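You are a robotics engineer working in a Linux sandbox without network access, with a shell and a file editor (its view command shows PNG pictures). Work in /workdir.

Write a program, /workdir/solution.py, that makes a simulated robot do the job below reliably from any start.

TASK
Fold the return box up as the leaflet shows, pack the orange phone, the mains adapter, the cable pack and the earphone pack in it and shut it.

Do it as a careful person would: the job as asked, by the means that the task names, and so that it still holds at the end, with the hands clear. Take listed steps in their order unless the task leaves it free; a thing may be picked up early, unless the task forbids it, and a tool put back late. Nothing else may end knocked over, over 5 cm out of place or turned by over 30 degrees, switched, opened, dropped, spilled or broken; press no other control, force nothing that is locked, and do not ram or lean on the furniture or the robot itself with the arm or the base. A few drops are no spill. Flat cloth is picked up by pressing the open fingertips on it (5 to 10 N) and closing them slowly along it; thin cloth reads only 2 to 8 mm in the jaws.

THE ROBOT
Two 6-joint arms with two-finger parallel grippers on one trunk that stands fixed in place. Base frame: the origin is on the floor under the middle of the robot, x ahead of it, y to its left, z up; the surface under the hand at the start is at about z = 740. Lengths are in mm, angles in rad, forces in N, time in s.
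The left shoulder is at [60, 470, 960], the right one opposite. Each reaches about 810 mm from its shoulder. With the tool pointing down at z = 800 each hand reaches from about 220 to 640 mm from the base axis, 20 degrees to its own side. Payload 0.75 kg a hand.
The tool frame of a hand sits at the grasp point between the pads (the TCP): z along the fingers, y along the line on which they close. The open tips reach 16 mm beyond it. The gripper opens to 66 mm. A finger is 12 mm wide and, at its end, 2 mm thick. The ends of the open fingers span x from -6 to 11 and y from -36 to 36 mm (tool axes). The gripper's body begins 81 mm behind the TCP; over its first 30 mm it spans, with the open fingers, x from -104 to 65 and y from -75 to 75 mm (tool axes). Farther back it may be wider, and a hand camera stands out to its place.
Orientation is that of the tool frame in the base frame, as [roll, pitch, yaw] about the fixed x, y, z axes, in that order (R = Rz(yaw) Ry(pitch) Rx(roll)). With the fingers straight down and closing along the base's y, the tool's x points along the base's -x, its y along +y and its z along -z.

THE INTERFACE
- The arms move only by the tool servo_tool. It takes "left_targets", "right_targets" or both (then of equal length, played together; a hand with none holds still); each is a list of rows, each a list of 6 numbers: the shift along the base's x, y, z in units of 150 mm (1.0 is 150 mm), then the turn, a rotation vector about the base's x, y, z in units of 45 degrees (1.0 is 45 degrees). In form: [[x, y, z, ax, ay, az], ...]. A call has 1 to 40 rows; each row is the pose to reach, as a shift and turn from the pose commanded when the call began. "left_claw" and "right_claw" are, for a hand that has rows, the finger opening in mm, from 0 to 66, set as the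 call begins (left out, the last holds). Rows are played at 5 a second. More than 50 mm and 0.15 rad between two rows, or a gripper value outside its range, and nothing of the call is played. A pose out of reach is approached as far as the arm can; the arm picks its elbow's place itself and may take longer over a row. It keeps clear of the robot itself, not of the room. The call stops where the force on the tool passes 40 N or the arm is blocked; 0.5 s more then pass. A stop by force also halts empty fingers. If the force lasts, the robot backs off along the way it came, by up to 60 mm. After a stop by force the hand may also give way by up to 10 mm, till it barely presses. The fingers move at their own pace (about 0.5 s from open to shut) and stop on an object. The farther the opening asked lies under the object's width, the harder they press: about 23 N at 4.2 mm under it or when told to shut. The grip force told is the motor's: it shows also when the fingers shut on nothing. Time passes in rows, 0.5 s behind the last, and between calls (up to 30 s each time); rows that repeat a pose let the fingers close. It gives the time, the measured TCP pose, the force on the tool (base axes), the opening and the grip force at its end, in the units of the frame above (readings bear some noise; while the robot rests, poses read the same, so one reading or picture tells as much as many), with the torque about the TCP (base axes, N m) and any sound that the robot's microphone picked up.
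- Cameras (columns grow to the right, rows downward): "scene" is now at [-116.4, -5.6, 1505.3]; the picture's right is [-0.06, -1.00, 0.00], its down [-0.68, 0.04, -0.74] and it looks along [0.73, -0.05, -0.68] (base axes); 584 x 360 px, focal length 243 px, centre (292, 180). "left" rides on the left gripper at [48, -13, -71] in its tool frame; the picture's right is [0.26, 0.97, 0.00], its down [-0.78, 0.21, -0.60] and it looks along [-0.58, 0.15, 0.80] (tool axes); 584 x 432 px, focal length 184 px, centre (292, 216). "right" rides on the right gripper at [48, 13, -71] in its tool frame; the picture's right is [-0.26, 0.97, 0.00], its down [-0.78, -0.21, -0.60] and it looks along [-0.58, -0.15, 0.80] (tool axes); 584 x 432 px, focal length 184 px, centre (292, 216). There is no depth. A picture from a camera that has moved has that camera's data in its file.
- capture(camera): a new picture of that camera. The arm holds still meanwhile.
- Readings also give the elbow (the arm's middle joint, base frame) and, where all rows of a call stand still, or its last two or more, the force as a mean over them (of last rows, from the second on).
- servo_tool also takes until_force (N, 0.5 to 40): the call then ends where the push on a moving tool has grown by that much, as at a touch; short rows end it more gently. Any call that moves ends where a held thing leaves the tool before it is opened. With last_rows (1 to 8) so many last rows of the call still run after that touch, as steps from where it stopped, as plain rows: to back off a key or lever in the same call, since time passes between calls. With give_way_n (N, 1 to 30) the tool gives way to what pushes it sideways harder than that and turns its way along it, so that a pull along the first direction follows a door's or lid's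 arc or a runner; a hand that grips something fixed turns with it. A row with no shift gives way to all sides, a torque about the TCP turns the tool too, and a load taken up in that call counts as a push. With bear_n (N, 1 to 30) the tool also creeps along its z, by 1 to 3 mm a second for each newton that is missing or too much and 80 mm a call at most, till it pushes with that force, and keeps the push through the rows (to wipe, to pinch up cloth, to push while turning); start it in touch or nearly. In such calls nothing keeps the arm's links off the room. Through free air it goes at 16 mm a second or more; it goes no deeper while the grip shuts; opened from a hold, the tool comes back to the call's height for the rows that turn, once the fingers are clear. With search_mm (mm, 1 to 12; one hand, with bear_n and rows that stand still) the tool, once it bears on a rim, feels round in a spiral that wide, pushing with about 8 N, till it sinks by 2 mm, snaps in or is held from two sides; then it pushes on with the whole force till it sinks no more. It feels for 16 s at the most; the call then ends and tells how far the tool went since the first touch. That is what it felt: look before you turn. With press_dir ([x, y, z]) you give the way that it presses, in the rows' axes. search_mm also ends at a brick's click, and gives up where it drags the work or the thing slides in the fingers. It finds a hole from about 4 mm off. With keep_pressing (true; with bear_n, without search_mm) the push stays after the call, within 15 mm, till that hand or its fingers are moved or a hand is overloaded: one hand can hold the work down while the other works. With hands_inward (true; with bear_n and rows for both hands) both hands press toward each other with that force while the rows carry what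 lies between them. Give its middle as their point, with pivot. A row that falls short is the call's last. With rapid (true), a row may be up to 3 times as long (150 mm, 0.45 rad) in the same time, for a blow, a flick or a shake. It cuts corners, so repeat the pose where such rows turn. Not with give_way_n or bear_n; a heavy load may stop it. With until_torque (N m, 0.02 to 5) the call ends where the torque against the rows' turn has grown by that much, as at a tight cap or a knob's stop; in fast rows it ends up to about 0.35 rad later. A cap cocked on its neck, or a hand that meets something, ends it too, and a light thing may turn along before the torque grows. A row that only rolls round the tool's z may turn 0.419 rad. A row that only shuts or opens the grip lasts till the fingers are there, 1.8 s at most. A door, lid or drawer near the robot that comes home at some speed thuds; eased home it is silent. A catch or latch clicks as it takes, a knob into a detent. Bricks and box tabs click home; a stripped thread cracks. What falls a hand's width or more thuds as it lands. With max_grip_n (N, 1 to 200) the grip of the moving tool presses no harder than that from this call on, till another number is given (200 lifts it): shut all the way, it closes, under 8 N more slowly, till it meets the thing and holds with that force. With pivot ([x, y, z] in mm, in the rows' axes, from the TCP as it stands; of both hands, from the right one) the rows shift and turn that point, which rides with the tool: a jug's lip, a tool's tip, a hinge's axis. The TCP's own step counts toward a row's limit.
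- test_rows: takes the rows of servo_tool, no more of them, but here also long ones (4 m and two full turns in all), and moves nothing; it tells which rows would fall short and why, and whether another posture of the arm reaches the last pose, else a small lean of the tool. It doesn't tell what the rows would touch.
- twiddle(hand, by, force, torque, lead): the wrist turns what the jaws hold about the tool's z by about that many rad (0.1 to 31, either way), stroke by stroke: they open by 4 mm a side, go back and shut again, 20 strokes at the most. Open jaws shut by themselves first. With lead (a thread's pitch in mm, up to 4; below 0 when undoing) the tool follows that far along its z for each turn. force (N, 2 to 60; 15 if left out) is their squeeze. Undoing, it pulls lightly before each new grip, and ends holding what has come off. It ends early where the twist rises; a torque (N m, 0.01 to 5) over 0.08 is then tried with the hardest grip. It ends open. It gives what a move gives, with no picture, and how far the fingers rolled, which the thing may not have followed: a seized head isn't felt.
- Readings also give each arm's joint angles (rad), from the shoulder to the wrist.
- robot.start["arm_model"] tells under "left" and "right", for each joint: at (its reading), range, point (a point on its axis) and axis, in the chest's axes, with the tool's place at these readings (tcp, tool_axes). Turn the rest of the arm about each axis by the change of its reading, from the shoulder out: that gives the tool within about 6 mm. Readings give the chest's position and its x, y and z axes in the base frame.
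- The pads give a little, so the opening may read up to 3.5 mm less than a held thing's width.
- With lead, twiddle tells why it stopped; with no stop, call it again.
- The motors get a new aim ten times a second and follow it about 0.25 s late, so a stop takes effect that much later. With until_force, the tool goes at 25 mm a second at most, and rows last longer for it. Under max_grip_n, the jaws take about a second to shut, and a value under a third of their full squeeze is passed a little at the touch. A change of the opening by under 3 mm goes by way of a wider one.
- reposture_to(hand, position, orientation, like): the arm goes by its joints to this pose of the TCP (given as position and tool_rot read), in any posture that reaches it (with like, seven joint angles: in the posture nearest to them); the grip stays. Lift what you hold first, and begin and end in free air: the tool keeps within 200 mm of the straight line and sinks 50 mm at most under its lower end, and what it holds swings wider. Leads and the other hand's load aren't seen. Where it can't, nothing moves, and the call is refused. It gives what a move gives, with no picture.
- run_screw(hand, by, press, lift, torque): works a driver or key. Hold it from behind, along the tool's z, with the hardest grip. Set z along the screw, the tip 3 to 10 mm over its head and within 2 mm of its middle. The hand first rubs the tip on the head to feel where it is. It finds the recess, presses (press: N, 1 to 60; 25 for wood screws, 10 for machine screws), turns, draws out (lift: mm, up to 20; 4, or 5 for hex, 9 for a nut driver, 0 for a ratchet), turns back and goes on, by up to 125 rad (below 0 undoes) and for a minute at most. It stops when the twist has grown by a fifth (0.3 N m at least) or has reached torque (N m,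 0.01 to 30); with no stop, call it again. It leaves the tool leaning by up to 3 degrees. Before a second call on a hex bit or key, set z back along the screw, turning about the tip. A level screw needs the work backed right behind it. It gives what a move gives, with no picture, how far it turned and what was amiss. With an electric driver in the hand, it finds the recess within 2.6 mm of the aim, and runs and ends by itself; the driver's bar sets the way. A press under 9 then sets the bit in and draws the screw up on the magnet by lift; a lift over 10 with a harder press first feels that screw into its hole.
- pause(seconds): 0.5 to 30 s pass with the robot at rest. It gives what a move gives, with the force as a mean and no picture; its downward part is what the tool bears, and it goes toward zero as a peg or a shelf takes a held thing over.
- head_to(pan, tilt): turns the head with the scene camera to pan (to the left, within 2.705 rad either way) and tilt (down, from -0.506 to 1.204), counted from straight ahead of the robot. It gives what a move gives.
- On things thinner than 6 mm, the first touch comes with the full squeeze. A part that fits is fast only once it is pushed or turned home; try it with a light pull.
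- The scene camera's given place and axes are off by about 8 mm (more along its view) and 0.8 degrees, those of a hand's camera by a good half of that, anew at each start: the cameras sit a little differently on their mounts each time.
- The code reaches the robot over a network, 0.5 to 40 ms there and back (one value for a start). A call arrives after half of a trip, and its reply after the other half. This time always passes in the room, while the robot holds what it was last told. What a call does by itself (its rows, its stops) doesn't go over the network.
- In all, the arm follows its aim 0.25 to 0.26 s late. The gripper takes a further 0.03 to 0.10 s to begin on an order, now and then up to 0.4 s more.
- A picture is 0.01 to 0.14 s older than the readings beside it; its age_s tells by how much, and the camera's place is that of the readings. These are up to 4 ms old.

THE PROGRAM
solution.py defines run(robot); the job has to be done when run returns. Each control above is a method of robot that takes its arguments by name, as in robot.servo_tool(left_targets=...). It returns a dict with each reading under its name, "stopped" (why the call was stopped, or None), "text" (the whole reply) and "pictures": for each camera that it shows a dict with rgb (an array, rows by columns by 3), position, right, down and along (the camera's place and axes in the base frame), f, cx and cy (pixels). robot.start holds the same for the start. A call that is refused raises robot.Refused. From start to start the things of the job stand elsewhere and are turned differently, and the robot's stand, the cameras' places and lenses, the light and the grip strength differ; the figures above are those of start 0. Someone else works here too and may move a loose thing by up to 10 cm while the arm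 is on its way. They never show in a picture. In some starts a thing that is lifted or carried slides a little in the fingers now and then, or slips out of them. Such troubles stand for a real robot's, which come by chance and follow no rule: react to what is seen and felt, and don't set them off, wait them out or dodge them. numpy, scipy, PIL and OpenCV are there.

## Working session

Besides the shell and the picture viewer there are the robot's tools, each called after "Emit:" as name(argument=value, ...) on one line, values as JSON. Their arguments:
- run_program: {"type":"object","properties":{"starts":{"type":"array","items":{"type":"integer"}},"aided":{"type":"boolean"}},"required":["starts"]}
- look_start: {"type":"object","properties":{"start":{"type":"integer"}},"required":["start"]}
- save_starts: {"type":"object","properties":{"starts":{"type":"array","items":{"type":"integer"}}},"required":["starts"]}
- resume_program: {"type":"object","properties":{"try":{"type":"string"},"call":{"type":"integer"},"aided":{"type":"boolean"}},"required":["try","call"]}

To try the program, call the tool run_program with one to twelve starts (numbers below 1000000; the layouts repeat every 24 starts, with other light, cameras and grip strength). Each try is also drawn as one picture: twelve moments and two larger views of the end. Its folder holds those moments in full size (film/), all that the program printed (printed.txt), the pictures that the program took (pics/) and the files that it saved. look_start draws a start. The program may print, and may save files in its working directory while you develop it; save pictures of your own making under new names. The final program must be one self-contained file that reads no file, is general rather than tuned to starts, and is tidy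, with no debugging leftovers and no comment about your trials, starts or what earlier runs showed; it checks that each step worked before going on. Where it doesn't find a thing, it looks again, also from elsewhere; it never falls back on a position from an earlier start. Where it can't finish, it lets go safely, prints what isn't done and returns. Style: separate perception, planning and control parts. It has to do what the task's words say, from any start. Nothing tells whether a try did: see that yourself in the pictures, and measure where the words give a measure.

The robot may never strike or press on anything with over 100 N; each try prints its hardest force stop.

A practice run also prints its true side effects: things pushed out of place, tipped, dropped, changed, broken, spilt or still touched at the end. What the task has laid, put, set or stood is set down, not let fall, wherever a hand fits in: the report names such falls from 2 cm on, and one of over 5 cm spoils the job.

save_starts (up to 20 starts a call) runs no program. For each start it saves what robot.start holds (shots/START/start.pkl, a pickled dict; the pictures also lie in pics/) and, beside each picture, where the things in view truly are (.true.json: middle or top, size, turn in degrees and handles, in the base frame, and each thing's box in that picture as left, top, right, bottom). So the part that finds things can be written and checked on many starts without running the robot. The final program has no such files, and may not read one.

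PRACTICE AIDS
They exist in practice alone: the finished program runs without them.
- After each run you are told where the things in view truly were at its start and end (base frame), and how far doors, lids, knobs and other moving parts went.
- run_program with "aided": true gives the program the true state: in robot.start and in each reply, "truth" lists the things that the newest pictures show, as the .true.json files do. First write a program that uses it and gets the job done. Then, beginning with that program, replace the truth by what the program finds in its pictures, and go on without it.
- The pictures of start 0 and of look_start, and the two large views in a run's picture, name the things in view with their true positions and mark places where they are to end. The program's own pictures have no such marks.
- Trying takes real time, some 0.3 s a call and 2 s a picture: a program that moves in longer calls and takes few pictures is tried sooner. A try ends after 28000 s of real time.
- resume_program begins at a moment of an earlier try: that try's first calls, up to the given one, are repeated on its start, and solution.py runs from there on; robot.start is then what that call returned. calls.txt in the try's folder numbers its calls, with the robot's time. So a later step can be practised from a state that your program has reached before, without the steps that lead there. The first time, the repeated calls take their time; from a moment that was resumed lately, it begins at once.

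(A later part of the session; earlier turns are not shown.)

Emit:
run_program(starts=[155,156,161,166,148,149,150,151,152,153,154,157], aided=true)

```text
start 155: the program ran to its end; ended at 619 s after 421 calls; force stops 2, the hardest at 43 N; side effects: rb box is still touched; rb box inner is still touched; picture: runs/090_start155/film.png
truly, at the start (base frame, mm): return box middle [390.0, 17.0, 741.0], turned 173.0 degrees; orange phone middle [579.0, 305.0, 748.0], turned -56.0 degrees; return box inside top [390.0, 15.0, 743.0], turned 173.0 degrees; mains adapter middle [341.0, 317.0, 751.0], turned 19.0 degrees; cable pack middle [651.0, -335.0, 750.0], turned -58.0 degrees; earphone pack middle [342.0, -376.0, 749.0], turned 55.0 degrees; return box back wall middle [378.0, -82.0, 741.0], turned to -0.0 degrees (shut 90.0, open 0.0); return box lid middle [368.0, -174.0, 741.0], turned to -0.0 degrees (shut 90.0, open 0.0); return box right lid wing middle [255.0, -164.0, 741.0], turned to 0.0 degrees (shut 90.0, open 0.0); return box right back ear middle [256.0, -67.0, 741.0], turned to 0.0 degrees (shut 90.0, open 0.0); return box front wall middle [401.0, 115.0, 741.0], turned to -0.0 degrees (shut 90.0, open 0.0); return box right front ear middle [279.0, 130.0, 741.0], turned to -0.0 degrees (shut 90.0, open 0.0); return box wall top middle [405.0, 142.0, 741.0], turned to -0.0 degrees (shut 90.0, open 0.0); return box inner wall middle [408.0, 170.0, 741.0], turned to -0.0 degrees (shut 90.0, open 0.0); return box lid flap middle [357.0, -263.0, 741.0], turned to 0.0 degrees (shut 90.0, open 0.0); return box right side middle [267.0, 31.0, 741.0], turned to 0.0 degrees (shut 90.0, open 0.0)
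truly, at the end (base frame, mm): return box middle [427.0, -4.0, 741.0], turned 177.0 degrees; orange phone middle [579.0, 305.0, 748.0], turned -56.0 degrees; return box inside top [427.0, -6.0, 743.0], turned 177.0 degrees; mains adapter middle [341.0, 317.0, 751.0], turned 19.0 degrees; cable pack middle [651.0, -335.0, 750.0], turned -58.0 degrees; return box inner wall middle [432.0, 78.0, 788.0], turned to 66.2 degrees (shut 90.0, open 0.0); return box wall top middle [433.0, 103.0, 780.0], turned to 57.0 degrees (shut 90.0, open 0.0); return box front wall middle [432.0, 87.0, 759.0], turned to 46.2 degrees (shut 90.0, open 0.0); return box back wall middle [422.0, -103.0, 741.0], turned to 0.2 degrees (shut 90.0, open 0.0); return box left back ear middle [494.0, -79.0, 766.0], turned to 90.4 degrees (shut 90.0, open 0.0); return box left front ear middle [501.0, 64.0, 766.0], turned to 87.4 degrees (shut 90.0, open 0.0); return box right back ear middle [352.0, -72.0, 766.0], turned to 88.5 degrees (shut 90.0, open 0.0); return box left side middle [526.0, -10.0, 766.0], turned to 90.5 degrees (shut 90.0, open 0.0); return box right side middle [329.0, 1.0, 766.0], turned to 90.5 degrees (shut 90.0, open 0.0); return box lid middle [416.0, -196.0, 742.0], turned to -0.2 degrees (shut 90.0, open 0.0); return box left lid wing middle [529.0, -206.0, 742.0], turned to 0.1 degrees (shut 90.0, open 0.0)
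truly, parts that move: return box back wall turns from 90 (shut) to 0 (open) degrees: -0 at the start, -0.8 to 11.5 on the way, 0.2 at the end; return box lid turns from 90 (shut) to 0 (open) degrees: -0 at the start, -0.4 to 0.1 on the way, -0.2 at the end; return box right lid wing turns from 90 (shut) to 0 (open) degrees: 0 at the start, 0 to 0.1 on the way, 0.1 at the end; return box right back ear turns from 90 (shut) to 0 (open) degrees: 0 at the start, -27.3 to 153.7 on the way, 88.5 at the end; return box front wall turns from 90 (shut) to 0 (open) degrees: -0 at the start, -0.1 to 91.6 on the way, 46.2 at the end; return box right front ear turns from 90 (shut) to 0 (open) degrees: -0 at the start, -27.3 to 147.9 on the way, 87.4 at the end; return box wall top turns from 90 (shut) to 0 (open) degrees: -0 at the start, -0 to 97.4 on the way, 57 at the end; return box inner wall turns from 90 (shut) to 0 (open) degrees: -0 at the start, -0 to 110 on the way, 66.2 at the end

start 156: the program ran to its end; ended at 1083 s after 705 calls; force stops 0; side effects: none; picture: runs/090_start156/film.png
truly, at the start (base frame, mm): return box middle [412.0, 15.0, 741.0], turned 176.0 degrees; orange phone middle [540.0, 376.0, 748.0], turned 36.0 degrees; return box inside top [412.0, 14.0, 743.0], turned 176.0 degrees; mains adapter middle [314.0, 347.0, 751.0], turned -36.0 degrees; cable pack middle [347.0, -368.0, 750.0], turned 95.0 degrees; earphone pack middle [602.0, -343.0, 749.0], turned -130.0 degrees; return box lid middle [397.0, -176.0, 741.0], turned to 0.0 degrees (shut 90.0, open 0.0); return box inner wall middle [423.0, 169.0, 741.0], turned to -0.0 degrees (shut 90.0, open 0.0); return box wall top middle [421.0, 142.0, 741.0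], turned to -0.0 degrees (shut 90.0, open 0.0); return box lid flap middle [391.0, -265.0, 741.0], turned to 0.0 degrees (shut 90.0, open 0.0); return box front wall middle [419.0, 114.0, 741.0], turned to -0.0 degrees (shut 90.0, open 0.0); return box right lid wing middle [284.0, -171.0, 741.0], turned to 0.0 degrees (shut 90.0, open 0.0); return box back wall middle [404.0, -83.0, 741.0], turned to -0.0 degrees (shut 90.0, open 0.0); return box right front ear middle [296.0, 124.0, 741.0], turned to -0.0 degrees (shut 90.0, open 0.0); return box left lid wing middle [510.0, -188.0, 741.0], turned to 0.0 degrees (shut 90.0, open 0.0); return box right back ear middle [281.0, -73.0, 741.0], turned to 0.0 degrees (shut 90.0, open 0.0)
truly, at the end (base frame, mm): return box middle [372.0, 6.0, 741.0], turned -179.0 degrees; return box wall top middle [371.0, 77.0, 791.0], turned to 83.1 degrees (shut 90.0, open 0.0); return box front wall middle [371.0, 81.0, 766.0], turned to 89.5 degrees (shut 90.0, open 0.0); return box inner wall middle [371.0, 74.0, 767.0], turned to 96.0 degrees (shut 90.0, open 0.0); return box lid flap middle [371.0, 69.0, 773.0], turned to 88.1 degrees (shut 90.0, open 0.0); return box back wall middle [373.0, -69.0, 766.0], turned to 87.4 degrees (shut 90.0, open 0.0)
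truly, parts that move: return box lid turns from 90 (shut) to 0 (open) degrees: 0 at the start, -0.6 to 92 on the way, 91.4 at the end; return box inner wall turns from 90 (shut) to 0 (open) degrees: -0 at the start, -0 to 105.2 on the way, 96 at the end; return box wall top turns from 90 (shut) to 0 (open) degrees: -0 at the start, -0 to 97.5 on the way, 83.1 at the end; return box lid flap turns from 90 (shut) to 0 (open) degrees: 0 at the start, 0 to 131.7 on the way, 88.1 at the end; return box front wall turns from 90 (shut) to 0 (open) degrees: -0 at the start, -0.1 to 91.9 on the way, 89.5 at the end; return box right lid wing turns from 90 (shut) to 0 (open) degrees: 0 at the start, 0 to 172 on the way, 100.2 at the end; return box back wall turns from 90 (shut) to 0 (open) degrees: -0 at the start, -0.5 to 90.5 on the way, 87.4 at the end; return box right front ear turns from 90 (shut) to 0 (open) degrees: -0 at the start, -28 to 147 on the way, 89.6 at the end

start 161: the program ran to its end; ended at 320 s after 215 calls; force stops 0; side effects: none; picture: runs/090_start161/film.png
truly, at the start (base frame, mm): return box middle [438.0, -52.0, 741.0], turned -179.0 degrees; orange phone middle [459.0, 386.0, 748.0], turned 0.0 degrees; return box inside top [438.0, -54.0, 743.0], turned -179.0 degrees; mains adapter middle [450.0, 195.0, 751.0], turned 27.0 degrees; cable pack middle [666.0, -358.0, 750.0], turned -104.0 degrees; earphone pack middle [326.0, -403.0, 749.0], turned -54.0 degrees; return box right lid wing middle [329.0, -249.0, 741.0], turned to 0.0 degrees (shut 90.0, open 0.0); return box right back ear middle [316.0, -153.0, 741.0], turned to 0.0 degrees (shut 90.0, open 0.0); return box back wall middle [440.0, -151.0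, 741.0], turned to -0.0 degrees (shut 90.0, open 0.0); return box lid middle [442.0, -244.0, 741.0], turned to 0.0 degrees (shut 90.0, open 0.0); return box right side middle [314.0, -54.0, 741.0], turned to 0.0 degrees (shut 90.0, open 0.0); return box lid flap middle [444.0, -333.0, 741.0], turned to 0.0 degrees (shut 90.0, open 0.0); return box right front ear middle [312.0, 46.0, 741.0], turned to -0.0 degrees (shut 90.0, open 0.0); return box left lid wing middle [555.0, -245.0, 741.0], turned to 0.0 degrees (shut 90.0, open 0.0); return box left back ear middle [563.0, -148.0, 741.0], turned to 0.0 degrees (shut 90.0, open 0.0); return box wall top middle [435.0, 75.0, 741.0], turned to -0.0 degrees (shut 90.0, open 0.0)
truly, at the end (base frame, mm): return box middle [421.0, -14.0, 741.0], turned -179.0 degrees; return box inside top [421.0, -15.0, 743.0], turned -179.0 degrees; cable pack middle [666.0, -358.0, 750.0], turned -104.0 degrees; earphone pack middle [326.0, -403.0, 749.0], turned -54.0 degrees; return box lid flap middle [427.0, -295.0, 742.0], turned to 0.1 degrees (shut 90.0, open 0.0); return box right lid wing middle [312.0, -211.0, 742.0], turned to 0.1 degrees (shut 90.0, open 0.0); return box lid middle [425.0, -206.0, 741.0], turned to -0.0 degrees (shut 90.0, open 0.0); return box right back ear middle [316.0, -113.0, 765.0], turned to -12.1 degrees (shut 90.0, open 0.0); return box left lid wing middle [538.0, -207.0, 742.0], turned to 0.1 degrees (shut 90.0, open 0.0); return box back wall middle [423.0, -112.0, 741.0], turned to 0.0 degrees (shut 90.0, open 0.0)
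truly, parts that move: return box right lid wing turns from 90 (shut) to 0 (open) degrees: 0 at the start, 0 to 0.1 on the way, 0.1 at the end; return box right back ear turns from 90 (shut) to 0 (open) degrees: 0 at the start, -27.9 to 0.1 on the way, -12.1 at the end; return box back wall turns from 90 (shut) to 0 (open) degrees: -0 at the start, -0 to 0.2 on the way, 0 at the end; return box lid turns from 90 (shut) to 0 (open) degrees: 0 at the start, -0.1 to 0 on the way, -0 at the end; return box right side turns from 90 (shut) to 0 (open) degrees: 0 at the start, 0 to 146.9 on the way, 84.5 at the end; return box lid flap turns from 90 (shut) to 0 (open) degrees: 0 at the start, 0 to 0.1 on the way, 0.1 at the end; return box right front ear turns from 90 (shut) to 0 (open) degrees: -0 at the start, -27.9 to 0.1 on the way, -12.1 at the end; return box left lid wing turns from 90 (shut) to 0 (open) degrees: 0 at the start, 0 to 0.1 on the way, 0.1 at the end

start 166: the program ran to its end; ended at 1286 s after 832 calls; force stops 0; side effects: none; picture: runs/090_start166/film.png
truly, at the start (base frame, mm): return box middle [428.0, -48.0, 741.0], turned -150.0 degrees; orange phone middle [551.0, 345.0, 748.0], turned -51.0 degrees; return box inside top [429.0, -49.0, 743.0], turned -150.0 degrees; mains adapter middle [338.0, 221.0, 751.0], turned 114.0 degrees; cable pack middle [332.0, -282.0, 750.0], turned -179.0 degrees; earphone pack middle [309.0, -377.0, 749.0], turned -141.0 degrees; return box right lid wing middle [429.0, -274.0, 741.0], turned to 0.0 degrees (shut 90.0, open 0.0); return box right back ear middle [371.0, -195.0, 741.0], turned to 0.0 degrees (shut 90.0, open 0.0); return box inner wall middle [351.0, 85.0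, 741.0], turned to -0.0 degrees (shut 90.0, open 0.0); return box lid middle [525.0, -214.0, 741.0], turned to 0.0 degrees (shut 90.0, open 0.0); return box wall top middle [365.0, 61.0, 741.0], turned to -0.0 degrees (shut 90.0, open 0.0); return box back wall middle [478.0, -133.0, 741.0], turned to -0.0 degrees (shut 90.0, open 0.0); return box front wall middle [379.0, 37.0, 741.0], turned to -0.0 degrees (shut 90.0, open 0.0); return box lid flap middle [570.0, -291.0, 741.0], turned to 0.0 degrees (shut 90.0, open 0.0); return box right side middle [322.0, -110.0, 741.0], turned to 0.0 degrees (shut 90.0, open 0.0); return box left front ear middle [485.0, 101.0, 741.0], turned to -0.0 degrees (shut 90.0, open 0.0)
truly, at the end (base frame, mm): return box middle [374.0, 10.0, 741.0], turned -179.0 degrees; return box wall top middle [372.0, 81.0, 791.0], turned to 83.4 degrees (shut 90.0, open 0.0); return box front wall middle [372.0, 84.0, 766.0], turned to 89.4 degrees (shut 90.0, open 0.0); return box inner wall middle [372.0, 77.0, 767.0], turned to 95.7 degrees (shut 90.0, open 0.0); return box lid flap middle [372.0, 73.0, 768.0], turned to 86.5 degrees (shut 90.0, open 0.0); return box back wall middle [376.0, -65.0, 766.0], turned to 87.5 degrees (shut 90.0, open 0.0)
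truly, parts that move: return box right lid wing turns from 90 (shut) to 0 (open) degrees: 0 at the start, 0 to 172 on the way, 100 at the end; return box right back ear turns from 90 (shut) to 0 (open) degrees: 0 at the start, -26.3 to 153.9 on the way, 89.4 at the end; return box inner wall turns from 90 (shut) to 0 (open) degrees: -0 at the start, -0 to 109.2 on the way, 95.7 at the end; return box lid turns from 90 (shut) to 0 (open) degrees: 0 at the start, -0.5 to 93.3 on the way, 93.2 at the end; return box wall top turns from 90 (shut) to 0 (open) degrees: -0 at the start, -0 to 96.9 on the way, 83.4 at the end; return box back wall turns from 90 (shut) to 0 (open) degrees: -0 at the start, -0.3 to 90.5 on the way, 87.5 at the end; return box front wall turns from 90 (shut) to 0 (open) degrees: -0 at the start, -0.1 to 91.8 on the way, 89.4 at the end; return box lid flap turns from 90 (shut) to 0 (open) degrees: 0 at the start, 0 to 121.8 on the way, 86.5 at the end

start 148: the program ran to its end; ended at 1120 s after 732 calls; force stops 0; side effects: none; picture: runs/090_start148/film.png
truly, at the start (base frame, mm): return box middle [424.0, -19.0, 741.0], turned 152.0 degrees; orange phone middle [578.0, 271.0, 748.0], turned -153.0 degrees; return box inside top [423.0, -21.0, 743.0], turned 152.0 degrees; mains adapter middle [377.0, 377.0, 751.0], turned 133.0 degrees; cable pack middle [654.0, -306.0, 750.0], turned -124.0 degrees; earphone pack middle [296.0, -370.0, 749.0], turned 92.0 degrees; return box right front ear middle [362.0, 127.0, 741.0], turned to -0.0 degrees (shut 90.0, open 0.0); return box right side middle [315.0, 39.0, 741.0], turned to 0.0 degrees (shut 90.0, open 0.0); return box lid middle [333.0, -189.0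, 741.0], turned to -0.0 degrees (shut 90.0, open 0.0); return box back wall middle [377.0, -107.0, 741.0], turned to -0.0 degrees (shut 90.0, open 0.0); return box front wall middle [471.0, 68.0, 741.0], turned to -0.0 degrees (shut 90.0, open 0.0); return box wall top middle [484.0, 92.0, 741.0], turned to -0.0 degrees (shut 90.0, open 0.0); return box right lid wing middle [232.0, -138.0, 741.0], turned to 0.0 degrees (shut 90.0, open 0.0); return box inner wall middle [497.0, 116.0, 741.0], turned to -0.0 degrees (shut 90.0, open 0.0); return box right back ear middle [269.0, -48.0, 741.0], turned to 0.0 degrees (shut 90.0, open 0.0); return box lid flap middle [291.0, -267.0, 741.0], turned to 0.0 degrees (shut 90.0, open 0.0)
truly, at the end (base frame, mm): return box middle [380.0, 5.0, 741.0], turned 180.0 degrees; return box wall top middle [380.0, 76.0, 791.0], turned to 83.4 degrees (shut 90.0, open 0.0); return box front wall middle [380.0, 79.0, 766.0], turned to 89.4 degrees (shut 90.0, open 0.0); return box inner wall middle [380.0, 72.0, 767.0], turned to 95.7 degrees (shut 90.0, open 0.0); return box lid flap middle [380.0, 68.0, 772.0], turned to 87.6 degrees (shut 90.0, open 0.0); return box back wall middle [380.0, -70.0, 766.0], turned to 87.4 degrees (shut 90.0, open 0.0)
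truly, parts that move: return box right front ear turns from 90 (shut) to 0 (open) degrees: -0 at the start, -26.5 to 149.4 on the way, 89.6 at the end; return box right side turns from 90 (shut) to 0 (open) degrees: 0 at the start, 0 to 145.8 on the way, 89.3 at the end; return box lid turns from 90 (shut) to 0 (open) degrees: -0 at the start, -0.7 to 91.9 on the way, 91.9 at the end; return box back wall turns from 90 (shut) to 0 (open) degrees: -0 at the start, -0.4 to 90.5 on the way, 87.4 at the end; return box front wall turns from 90 (shut) to 0 (open) degrees: -0 at the start, -0.1 to 92.2 on the way, 89.4 at the end; return box wall top turns from 90 (shut) to 0 (open) degrees: -0 at the start, -0 to 96.9 on the way, 83.4 at the end; return box right lid wing turns from 90 (shut) to 0 (open) degrees: 0 at the start, 0 to 172 on the way, 100.5 at the end; return box inner wall turns from 90 (shut) to 0 (open) degrees: -0 at the start, -0 to 105.5 on the way, 95.7 at the end

start 149: the program ran to its end; ended at 1180 s after 755 calls; force stops 0; side effects: none; picture: runs/090_start149/film.png
truly, at the start (base frame, mm): return box middle [401.0, -59.0, 741.0], turned 153.0 degrees; orange phone middle [586.0, 188.0, 748.0], turned 176.0 degrees; return box inside top [400.0, -60.0, 743.0], turned 153.0 degrees; mains adapter middle [451.0, 285.0, 751.0], turned -139.0 degrees; cable pack middle [618.0, -329.0, 750.0], turned 174.0 degrees; earphone pack middle [430.0, -397.0, 749.0], turned 14.0 degrees; return box right front ear middle [336.0, 86.0, 741.0], turned to -0.0 degrees (shut 90.0, open 0.0); return box right side middle [290.0, -3.0, 741.0], turned to 0.0 degrees (shut 90.0, open 0.0); return box wall top middle [458.0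, 54.0, 741.0], turned to -0.0 degrees (shut 90.0, open 0.0); return box inner wall middle [470.0, 79.0, 741.0], turned to -0.0 degrees (shut 90.0, open 0.0); return box front wall middle [445.0, 29.0, 741.0], turned to -0.0 degrees (shut 90.0, open 0.0); return box back wall middle [356.0, -147.0, 741.0], turned to -0.0 degrees (shut 90.0, open 0.0); return box lid middle [313.0, -230.0, 741.0], turned to -0.0 degrees (shut 90.0, open 0.0); return box right back ear middle [246.0, -90.0, 741.0], turned to 0.0 degrees (shut 90.0, open 0.0); return box right lid wing middle [211.0, -181.0, 741.0], turned to 0.0 degrees (shut 90.0, open 0.0); return box left back ear middle [466.0, -202.0, 741.0], turned to 0.0 degrees (shut 90.0, open 0.0)
truly, at the end (base frame, mm): return box middle [378.0, 3.0, 741.0], turned -179.0 degrees; return box wall top middle [376.0, 74.0, 791.0], turned to 84.3 degrees (shut 90.0, open 0.0); return box front wall middle [376.0, 77.0, 766.0], turned to 89.4 degrees (shut 90.0, open 0.0); return box back wall middle [379.0, -73.0, 766.0], turned to 87.5 degrees (shut 90.0, open 0.0)
truly, parts that move: return box right front ear turns from 90 (shut) to 0 (open) degrees: -0 at the start, -27.9 to 149 on the way, 89.6 at the end; return box right side turns from 90 (shut) to 0 (open) degrees: 0 at the start, 0 to 146.5 on the way, 89.5 at the end; return box wall top turns from 90 (shut) to 0 (open) degrees: -0 at the start, -0.9 to 97.5 on the way, 84.3 at the end; return box inner wall turns from 90 (shut) to 0 (open) degrees: -0 at the start, -0.9 to 101.1 on the way, 94.9 at the end; return box front wall turns from 90 (shut) to 0 (open) degrees: -0 at the start, -0.1 to 91.7 on the way, 89.4 at the end; return box back wall turns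 from 90 (shut) to 0 (open) degrees: -0 at the start, -0.6 to 90.5 on the way, 87.5 at the end; return box lid turns from 90 (shut) to 0 (open) degrees: -0 at the start, -0.6 to 93.5 on the way, 93.5 at the end; return box right back ear turns from 90 (shut) to 0 (open) degrees: 0 at the start, -27.9 to 154.6 on the way, 89.4 at the end

start 150: the program ran to its end; ended at 1095 s after 704 calls; force stops 0; side effects: none; picture: runs/090_start150/film.png
truly, at the start (base frame, mm): return box middle [398.0, -26.0, 741.0], turned 178.0 degrees; orange phone middle [581.0, 311.0, 748.0], turned 4.0 degrees; return box inside top [398.0, -28.0, 743.0], turned 178.0 degrees; mains adapter middle [299.0, 193.0, 751.0], turned 176.0 degrees; cable pack middle [422.0, -422.0, 750.0], turned 96.0 degrees; earphone pack middle [636.0, -383.0, 749.0], turned -23.0 degrees; return box right front ear middle [278.0, 78.0, 741.0], turned to -0.0 degrees (shut 90.0, open 0.0); return box wall top middle [402.0, 101.0, 741.0], turned to -0.0 degrees (shut 90.0, open 0.0); return box front wall middle [401.0, 73.0, 741.0], turned to -0.0 degrees (shut 90.0, open 0.0); return box inner wall middle [403.0, 128.0, 741.0], turned to -0.0 degrees (shut 90.0, open 0.0); return box right side middle [275.0, -22.0, 741.0], turned to 0.0 degrees (shut 90.0, open 0.0); return box right back ear middle [272.0, -120.0, 741.0], turned to 0.0 degrees (shut 90.0, open 0.0); return box back wall middle [395.0, -125.0, 741.0], turned to -0.0 degrees (shut 90.0, open 0.0); return box right lid wing middle [279.0, -218.0, 741.0], turned to 0.0 degrees (shut 90.0, open 0.0); return box left front ear middle [525.0, 70.0, 741.0], turned to -0.0 degrees (shut 90.0, open 0.0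); return box lid middle [392.0, -218.0, 741.0], turned to 0.0 degrees (shut 90.0, open 0.0)
truly, at the end (base frame, mm): return box middle [371.0, 9.0, 741.0], turned -178.0 degrees; return box wall top middle [369.0, 80.0, 791.0], turned to 84.5 degrees (shut 90.0, open 0.0); return box front wall middle [369.0, 83.0, 766.0], turned to 89.4 degrees (shut 90.0, open 0.0); return box back wall middle [373.0, -66.0, 766.0], turned to 87.5 degrees (shut 90.0, open 0.0); return box inner wall middle [369.0, 76.0, 767.0], turned to 94.6 degrees (shut 90.0, open 0.0); return box lid flap middle [369.0, 72.0, 770.0], turned to 86.9 degrees (shut 90.0, open 0.0)
truly, parts that move: return box right front ear turns from 90 (shut) to 0 (open) degrees: -0 at the start, -27.9 to 149 on the way, 89.6 at the end; return box wall top turns from 90 (shut) to 0 (open) degrees: -0 at the start, -0 to 97.1 on the way, 84.5 at the end; return box front wall turns from 90 (shut) to 0 (open) degrees: -0 at the start, -0.1 to 91.4 on the way, 89.4 at the end; return box inner wall turns from 90 (shut) to 0 (open) degrees: -0 at the start, -0 to 100.9 on the way, 94.6 at the end; return box right side turns from 90 (shut) to 0 (open) degrees: 0 at the start, 0 to 146.8 on the way, 89.4 at the end; return box right back ear turns from 90 (shut) to 0 (open) degrees: 0 at the start, -27.9 to 154.7 on the way, 89.4 at the end; return box back wall turns from 90 (shut) to 0 (open) degrees: -0 at the start, -0.5 to 90.5 on the way, 87.5 at the end; return box right lid wing turns from 90 (shut) to 0 (open) degrees: 0 at the start, 0 to 172 on the way, 100.1 at the end

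start 151: the program ran to its end; ended at 1233 s after 802 calls; force stops 0; side effects: none; picture: runs/090_start151/film.png
truly, at the start (base frame, mm): return box middle [410.0, -88.0, 741.0], turned -159.0 degrees; orange phone middle [437.0, 151.0, 748.0], turned 80.0 degrees; return box inside top [411.0, -89.0, 743.0], turned -159.0 degrees; mains adapter middle [334.0, 254.0, 751.0], turned -54.0 degrees; cable pack middle [516.0, -447.0, 750.0], turned 45.0 degrees; earphone pack middle [283.0, -415.0, 749.0], turned 114.0 degrees; return box right lid wing middle [374.0, -311.0, 741.0], turned to 0.0 degrees (shut 90.0, open 0.0); return box right back ear middle [330.0, -224.0, 741.0], turned to 0.0 degrees (shut 90.0, open 0.0); return box inner wall middle [356.0, 56.0, 741.0], turned to -0.0 degrees (shut 90.0, open 0.0); return box lid middle [479.0, -268.0, 741.0], turned to 0.0 degrees (shut 90.0, open 0.0); return box wall top middle [365.0, 31.0, 741.0], turned to -0.0 degrees (shut 90.0, open 0.0); return box back wall middle [445.0, -180.0, 741.0], turned to -0.0 degrees (shut 90.0, open 0.0); return box front wall middle [375.0, 4.0, 741.0], turned to -0.0 degrees (shut 90.0, open 0.0); return box lid flap middle [510.0, -351.0, 741.0], turned to 0.0 degrees (shut 90.0, open 0.0); return box left front ear middle [490.0, 49.0, 741.0], turned to -0.0 degrees (shut 90.0, open 0.0); return box right front ear middle [259.0, -38.0, 741.0], turned to -0.0 degrees (shut 90.0, open 0.0)
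truly, at the end (base frame, mm): return box middle [383.0, 1.0, 741.0], turned -178.0 degrees; return box wall top middle [381.0, 72.0, 791.0], turned to 82.4 degrees (shut 90.0, open 0.0); return box back wall middle [386.0, -74.0, 766.0], turned to 87.8 degrees (shut 90.0, open 0.0); return box front wall middle [381.0, 75.0, 766.0], turned to 89.5 degrees (shut 90.0, open 0.0); return box inner wall middle [382.0, 68.0, 767.0], turned to 96.6 degrees (shut 90.0, open 0.0)
truly, parts that move: return box right lid wing turns from 90 (shut) to 0 (open) degrees: 0 at the start, 0 to 172 on the way, 100.1 at the end; return box right back ear turns from 90 (shut) to 0 (open) degrees: 0 at the start, -27 to 154.4 on the way, 90 at the end; return box inner wall turns from 90 (shut) to 0 (open) degrees: -0 at the start, -0 to 108.8 on the way, 96.6 at the end; return box lid turns from 90 (shut) to 0 (open) degrees: 0 at the start, -0.5 to 94.5 on the way, 94.5 at the end; return box wall top turns from 90 (shut) to 0 (open) degrees: -0 at the start, -0 to 97.8 on the way, 82.4 at the end; return box back wall turns from 90 (shut) to 0 (open) degrees: -0 at the start, -0.4 to 90.5 on the way, 87.8 at the end; return box front wall turns from 90 (shut) to 0 (open) degrees: -0 at the start, -0.1 to 91.9 on the way, 89.5 at the end; return box lid flap turns from 90 (shut) to 0 (open) degrees: 0 at the start, 0 to 118.2 on the way, 85.3 at the end

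start 152: the program ran to its end; ended at 750 s after 523 calls; force stops 1, the hardest at 40 N; side effects: none; picture: runs/090_start152/film.png
truly, at the start (base frame, mm): return box middle [416.0, -26.0, 741.0], turned 156.0 degrees; orange phone middle [483.0, 309.0, 748.0], turned 153.0 degrees; return box inside top [416.0, -28.0, 743.0], turned 156.0 degrees; mains adapter middle [345.0, 265.0, 751.0], turned -108.0 degrees; cable pack middle [506.0, -360.0, 750.0], turned -95.0 degrees; earphone pack middle [560.0, -199.0, 749.0], turned 89.0 degrees; return box right front ear middle [344.0, 115.0, 741.0], turned to -0.0 degrees (shut 90.0, open 0.0); return box right side middle [303.0, 24.0, 741.0], turned to 0.0 degrees (shut 90.0, open 0.0); return box front wall middle [456.0, 64.0, 741.0], turned to -0.0 degrees (shut 90.0, open 0.0); return box wall top middle [468.0, 90.0, 741.0], turned to -0.0 degrees (shut 90.0, open 0.0); return box inner wall middle [479.0, 115.0, 741.0], turned to -0.0 degrees (shut 90.0, open 0.0); return box lid middle [339.0, -202.0, 741.0], turned to -0.0 degrees (shut 90.0, open 0.0); return box back wall middle [377.0, -117.0, 741.0], turned to -0.0 degrees (shut 90.0, open 0.0); return box left lid wing middle [441.0, -250.0, 741.0], turned to 0.0 degrees (shut 90.0, open 0.0); return box right back ear middle [264.0, -66.0, 741.0], turned to 0.0 degrees (shut 90.0, open 0.0); return box lid flap middle [303.0, -284.0, 741.0], turned to 0.0 degrees (shut 90.0, open 0.0)
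truly, at the end (base frame, mm): return box middle [430.0, -40.0, 741.0], turned 173.0 degrees; orange phone middle [483.0, 309.0, 748.0], turned 153.0 degrees; return box inside top [429.0, -42.0, 743.0], turned 173.0 degrees; cable pack middle [495.0, -379.0, 750.0], turned -72.0 degrees; earphone pack middle [615.0, -291.0, 749.0], turned 89.0 degrees; return box lid flap middle [396.0, -320.0, 742.0], turned to 0.1 degrees (shut 90.0, open 0.0); return box lid middle [407.0, -231.0, 742.0], turned to -0.0 degrees (shut 90.0, open 0.0); return box right lid wing middle [294.0, -221.0, 742.0], turned to 0.1 degrees (shut 90.0, open 0.0); return box left lid wing middle [519.0, -248.0, 742.0], turned to 0.1 degrees (shut 90.0, open 0.0); return box back wall middle [418.0, -138.0, 742.0], turned to 0.0 degrees (shut 90.0, open 0.0); return box right back ear middle [348.0, -102.0, 769.0], turned to 88.9 degrees (shut 90.0, open 0.0); return box inner wall middle [444.0, 80.0, 803.0], turned to -0.9 degrees (shut 90.0, open 0.0); return box left back ear middle [500.0, -120.0, 773.0], turned to 90.6 degrees (shut 90.0, open 0.0); return box wall top middle [443.0, 71.0, 777.0], turned to 30.1 degrees (shut 90.0, open 0.0); return box right front ear middle [366.0, 39.0, 769.0], turned to 89.1 degrees (shut 90.0, open 0.0)
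truly, parts that move: return box right front ear turns from 90 (shut) to 0 (open) degrees: -0 at the start, -27.6 to 151.8 on the way, 89.1 at the end; return box right side turns from 90 (shut) to 0 (open) degrees: 0 at the start, 0 to 146.2 on the way, 84.3 at the end; return box front wall turns from 90 (shut) to 0 (open) degrees: -0 at the start, -0.1 to 105 on the way, 41.3 at the end; return box wall top turns from 90 (shut) to 0 (open) degrees: -0 at the start, -0 to 109.3 on the way, 30.1 at the end; return box inner wall turns from 90 (shut) to 0 (open) degrees: -0 at the start, -7.7 to 15.9 on the way, -0.9 at the end; return box lid turns from 90 (shut) to 0 (open) degrees: -0 at the start, -0.2 to 0.1 on the way, -0 at the end; return box back wall turns from 90 (shut) to 0 (open) degrees: -0 at the start, -0.6 to 12 on the way, 0 at the end; return box left lid wing turns from 90 (shut) to 0 (open) degrees: 0 at the start, 0 to 0.1 on the way, 0.1 at the end

start 153: the program ran to its end; ended at 745 s after 539 calls; force stops 3, the hardest at 46 N; side effects: none; picture: runs/090_start153/film.png
truly, at the start (base frame, mm): return box middle [463.0, -105.0, 741.0], turned 2.0 degrees; orange phone middle [497.0, 301.0, 748.0], turned 38.0 degrees; return box inside top [463.0, -103.0, 743.0], turned 2.0 degrees; mains adapter middle [315.0, 342.0, 751.0], turned 132.0 degrees; cable pack middle [650.0, -376.0, 750.0], turned 33.0 degrees; earphone pack middle [321.0, -376.0, 749.0], turned -45.0 degrees; return box left front ear middle [343.0, -209.0, 741.0], turned to -0.0 degrees (shut 90.0, open 0.0); return box left side middle [340.0, -109.0, 741.0], turned to 0.0 degrees (shut 90.0, open 0.0); return box left lid wing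 middle [343.0, 87.0, 741.0], turned to 0.0 degrees (shut 90.0, open 0.0); return box front wall middle [467.0, -203.0, 741.0], turned to -0.0 degrees (shut 90.0, open 0.0); return box wall top middle [468.0, -231.0, 741.0], turned to -0.0 degrees (shut 90.0, open 0.0); return box left back ear middle [336.0, -11.0, 741.0], turned to 0.0 degrees (shut 90.0, open 0.0); return box inner wall middle [469.0, -258.0, 741.0], turned to -0.0 degrees (shut 90.0, open 0.0); return box lid middle [456.0, 88.0, 741.0], turned to 0.0 degrees (shut 90.0, open 0.0); return box back wall middle [460.0, -6.0, 741.0], turned to -0.0 degrees (shut 90.0, open 0.0); return box lid flap middle [453.0, 177.0, 741.0], turned to 0.0 degrees (shut 90.0, open 0.0)
truly, at the end (base frame, mm): return box middle [435.0, 118.0, 742.0], turned 3.0 degrees; cable pack middle [650.0, -376.0, 750.0], turned 33.0 degrees; earphone pack middle [321.0, -376.0, 749.0], turned -45.0 degrees; return box lid middle [424.0, 310.0, 742.0], turned to 0.0 degrees (shut 90.0, open 0.0); return box left back ear middle [357.0, 185.0, 769.0], turned to 88.3 degrees (shut 90.0, open 0.0); return box back wall middle [429.0, 217.0, 742.0], turned to -0.0 degrees (shut 90.0, open 0.0); return box right lid wing middle [537.0, 320.0, 742.0], turned to 0.2 degrees (shut 90.0, open 0.0); return box right back ear middle [505.0, 193.0, 769.0], turned to 90.4 degrees (shut 90.0, open 0.0); return box left side middle [334.0, 112.0, 766.0], turned to 84.4 degrees (shut 90.0, open 0.0); return box right side middle [536.0, 124.0, 766.0], turned to 83.8 degrees (shut 90.0, open 0.0); return box left front ear middle [367.0, 42.0, 769.0], turned to 87.7 degrees (shut 90.0, open 0.0)
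truly, parts that move: return box left front ear turns from 90 (shut) to 0 (open) degrees: -0 at the start, -26.7 to 148.5 on the way, 87.7 at the end; return box left side turns from 90 (shut) to 0 (open) degrees: 0 at the start, 0 to 145.9 on the way, 84.4 at the end; return box left lid wing turns from 90 (shut) to 0 (open) degrees: 0 at the start, 0 to 0.2 on the way, 0.2 at the end; return box front wall turns from 90 (shut) to 0 (open) degrees: -0 at the start, -0.1 to 103.3 on the way, 23 at the end; return box wall top turns from 90 (shut) to 0 (open) degrees: -0 at the start, -0 to 99.3 on the way, 56.1 at the end; return box left back ear turns from 90 (shut) to 0 (open) degrees: 0 at the start, -26.6 to 154 on the way, 88.3 at the end; return box inner wall turns from 90 (shut) to 0 (open) degrees: -0 at the start, -0 to 16.8 on the way, 5 at the end; return box lid turns from 90 (shut) to 0 (open) degrees: 0 at the start, -0.2 to 0.1 on the way, 0 at the end

start 154: the program ran to its end; ended at 1376 s after 929 calls; force stops 0; side effects: none; picture: runs/090_start154/film.png
truly, at the start (base frame, mm): return box middle [421.0, -56.0, 741.0], turned 148.0 degrees; orange phone middle [400.0, 316.0, 748.0], turned -131.0 degrees; return box inside top [421.0, -57.0, 743.0], turned 148.0 degrees; mains adapter middle [358.0, 210.0, 751.0], turned 126.0 degrees; cable pack middle [611.0, -362.0, 750.0], turned 70.0 degrees; earphone pack middle [437.0, -399.0, 749.0], turned 167.0 degrees; return box right front ear middle [370.0, 95.0, 741.0], turned to -0.0 degrees (shut 90.0, open 0.0); return box right side middle [317.0, 10.0, 741.0], turned to 0.0 degrees (shut 90.0, open 0.0); return box lid middle [319.0, -218.0, 741.0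], turned to -0.0 degrees (shut 90.0, open 0.0); return box back wall middle [369.0, -139.0, 741.0], turned to -0.0 degrees (shut 90.0, open 0.0); return box left lid wing middle [413.0, -281.0, 741.0], turned to 0.0 degrees (shut 90.0, open 0.0); return box front wall middle [474.0, 28.0, 741.0], turned to -0.0 degrees (shut 90.0, open 0.0); return box wall top middle [489.0, 52.0, 741.0], turned to -0.0 degrees (shut 90.0, open 0.0); return box inner wall middle [504.0, 75.0, 741.0], turned to -0.0 degrees (shut 90.0, open 0.0); return box left back ear middle [473.0, -205.0, 741.0], turned to 0.0 degrees (shut 90.0, open 0.0); return box lid flap middle [271.0, -293.0, 741.0], turned to 0.0 degrees (shut 90.0, open 0.0)
truly, at the end (base frame, mm): return box middle [371.0, 9.0, 741.0], turned -102.0 degrees; orange phone middle [347.0, -18.0, 751.0], turned 168.0 degrees; cable pack middle [404.0, -41.0, 753.0], turned 71.0 degrees; earphone pack middle [416.0, 43.0, 752.0], turned -102.0 degrees; return box right lid wing middle [497.0, -112.0, 838.0], turned to 100.7 degrees (shut 90.0, open 0.0); return box right side middle [350.0, -88.0, 766.0], turned to 89.0 degrees (shut 90.0, open 0.0); return box right back ear middle [424.0, -76.0, 766.0], turned to 90.9 degrees (shut 90.0, open 0.0); return box left back ear middle [456.0, 64.0, 766.0], turned to 89.3 degrees (shut 90.0, open 0.0)
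truly, parts that move: return box right front ear turns from 90 (shut) to 0 (open) degrees: -0 at the start, -28.3 to 146.1 on the way, 89.6 at the end; return box right side turns from 90 (shut) to 0 (open) degrees: 0 at the start, 0 to 146.9 on the way, 89 at the end; return box lid turns from 90 (shut) to 0 (open) degrees: -0 at the start, -0.6 to 19.5 on the way, 6.1 at the end; return box back wall turns from 90 (shut) to 0 (open) degrees: -0 at the start, -0.6 to 41.1 on the way, 39.9 at the end; return box left lid wing turns from 90 (shut) to 0 (open) degrees: 0 at the start, 0 to 172 on the way, 100.6 at the end; return box front wall turns from 90 (shut) to 0 (open) degrees: -0 at the start, -0.1 to 92 on the way, 89.4 at the end; return box wall top turns from 90 (shut) to 0 (open) degrees: -0 at the start, -0 to 96.4 on the way, 83.6 at the end; return box inner wall turns from 90 (shut) to 0 (open) degrees: -0 at the start, -0 to 104.6 on the way, 95.5 at the end

start 157: the program ran to its end; ended at 1241 s after 796 calls; force stops 0; side effects: none; picture: runs/090_start157/film.png
truly, at the start (base frame, mm): return box middle [395.0, 4.0, 741.0], turned 150.0 degrees; orange phone middle [442.0, 344.0, 748.0], turned -173.0 degrees; return box inside top [394.0, 3.0, 743.0], turned 150.0 degrees; mains adapter middle [312.0, 338.0, 751.0], turned -124.0 degrees; cable pack middle [646.0, -347.0, 750.0], turned -104.0 degrees; earphone pack middle [334.0, -354.0, 749.0], turned -83.0 degrees; return box back wall middle [345.0, -81.0, 741.0], turned to -0.0 degrees (shut 90.0, open 0.0); return box lid middle [298.0, -162.0, 741.0], turned to -0.0 degrees (shut 90.0, open 0.0); return box left lid wing middle [394.0, -222.0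, 741.0], turned to 0.0 degrees (shut 90.0, open 0.0); return box left back ear middle [452.0, -143.0, 741.0], turned to 0.0 degrees (shut 90.0, open 0.0); return box right lid wing middle [199.0, -107.0, 741.0], turned to 0.0 degrees (shut 90.0, open 0.0); return box lid flap middle [253.0, -239.0, 741.0], turned to 0.0 degrees (shut 90.0, open 0.0); return box right back ear middle [239.0, -18.0, 741.0], turned to 0.0 degrees (shut 90.0, open 0.0); return box right side middle [288.0, 67.0, 741.0], turned to 0.0 degrees (shut 90.0, open 0.0); return box right front ear middle [339.0, 153.0, 741.0], turned to -0.0 degrees (shut 90.0, open 0.0); return box left side middle [502.0, -59.0, 741.0], turned to 0.0 degrees (shut 90.0, open 0.0)
truly, at the end (base frame, mm): return box middle [380.0, 1.0, 741.0], turned -180.0 degrees; return box wall top middle [379.0, 72.0, 791.0], turned to 81.8 degrees (shut 90.0, open 0.0); return box front wall middle [379.0, 75.0, 766.0], turned to 89.5 degrees (shut 90.0, open 0.0); return box back wall middle [380.0, -74.0, 766.0], turned to 87.4 degrees (shut 90.0, open 0.0); return box inner wall middle [379.0, 68.0, 767.0], turned to 97.3 degrees (shut 90.0, open 0.0); return box lid flap middle [379.0, 64.0, 771.0], turned to 87.5 degrees (shut 90.0, open 0.0)
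truly, parts that move: return box back wall turns from 90 (shut) to 0 (open) degrees: -0 at the start, -0.6 to 90.5 on the way, 87.4 at the end; return box lid turns from 90 (shut) to 0 (open) degrees: -0 at the start, -0.7 to 92.2 on the way, 92.1 at the end; return box left lid wing turns from 90 (shut) to 0 (open) degrees: 0 at the start, 0 to 172 on the way, 99.9 at the end; return box left back ear turns from 90 (shut) to 0 (open) degrees: 0 at the start, -25.9 to 157.7 on the way, 89.4 at the end; return box right lid wing turns from 90 (shut) to 0 (open) degrees: 0 at the start, 0 to 172 on the way, 100.1 at the end; return box lid flap turns from 90 (shut) to 0 (open) degrees: 0 at the start, 0 to 124.2 on the way, 87.5 at the end; return box right back ear turns from 90 (shut) to 0 (open) degrees: 0 at the start, -27.9 to 155.1 on the way, 89.4 at the end; return box right side turns from 90 (shut) to 0 (open) degrees: 0 at the start, 0 to 146.9 on the way, 89.4 at the end
```

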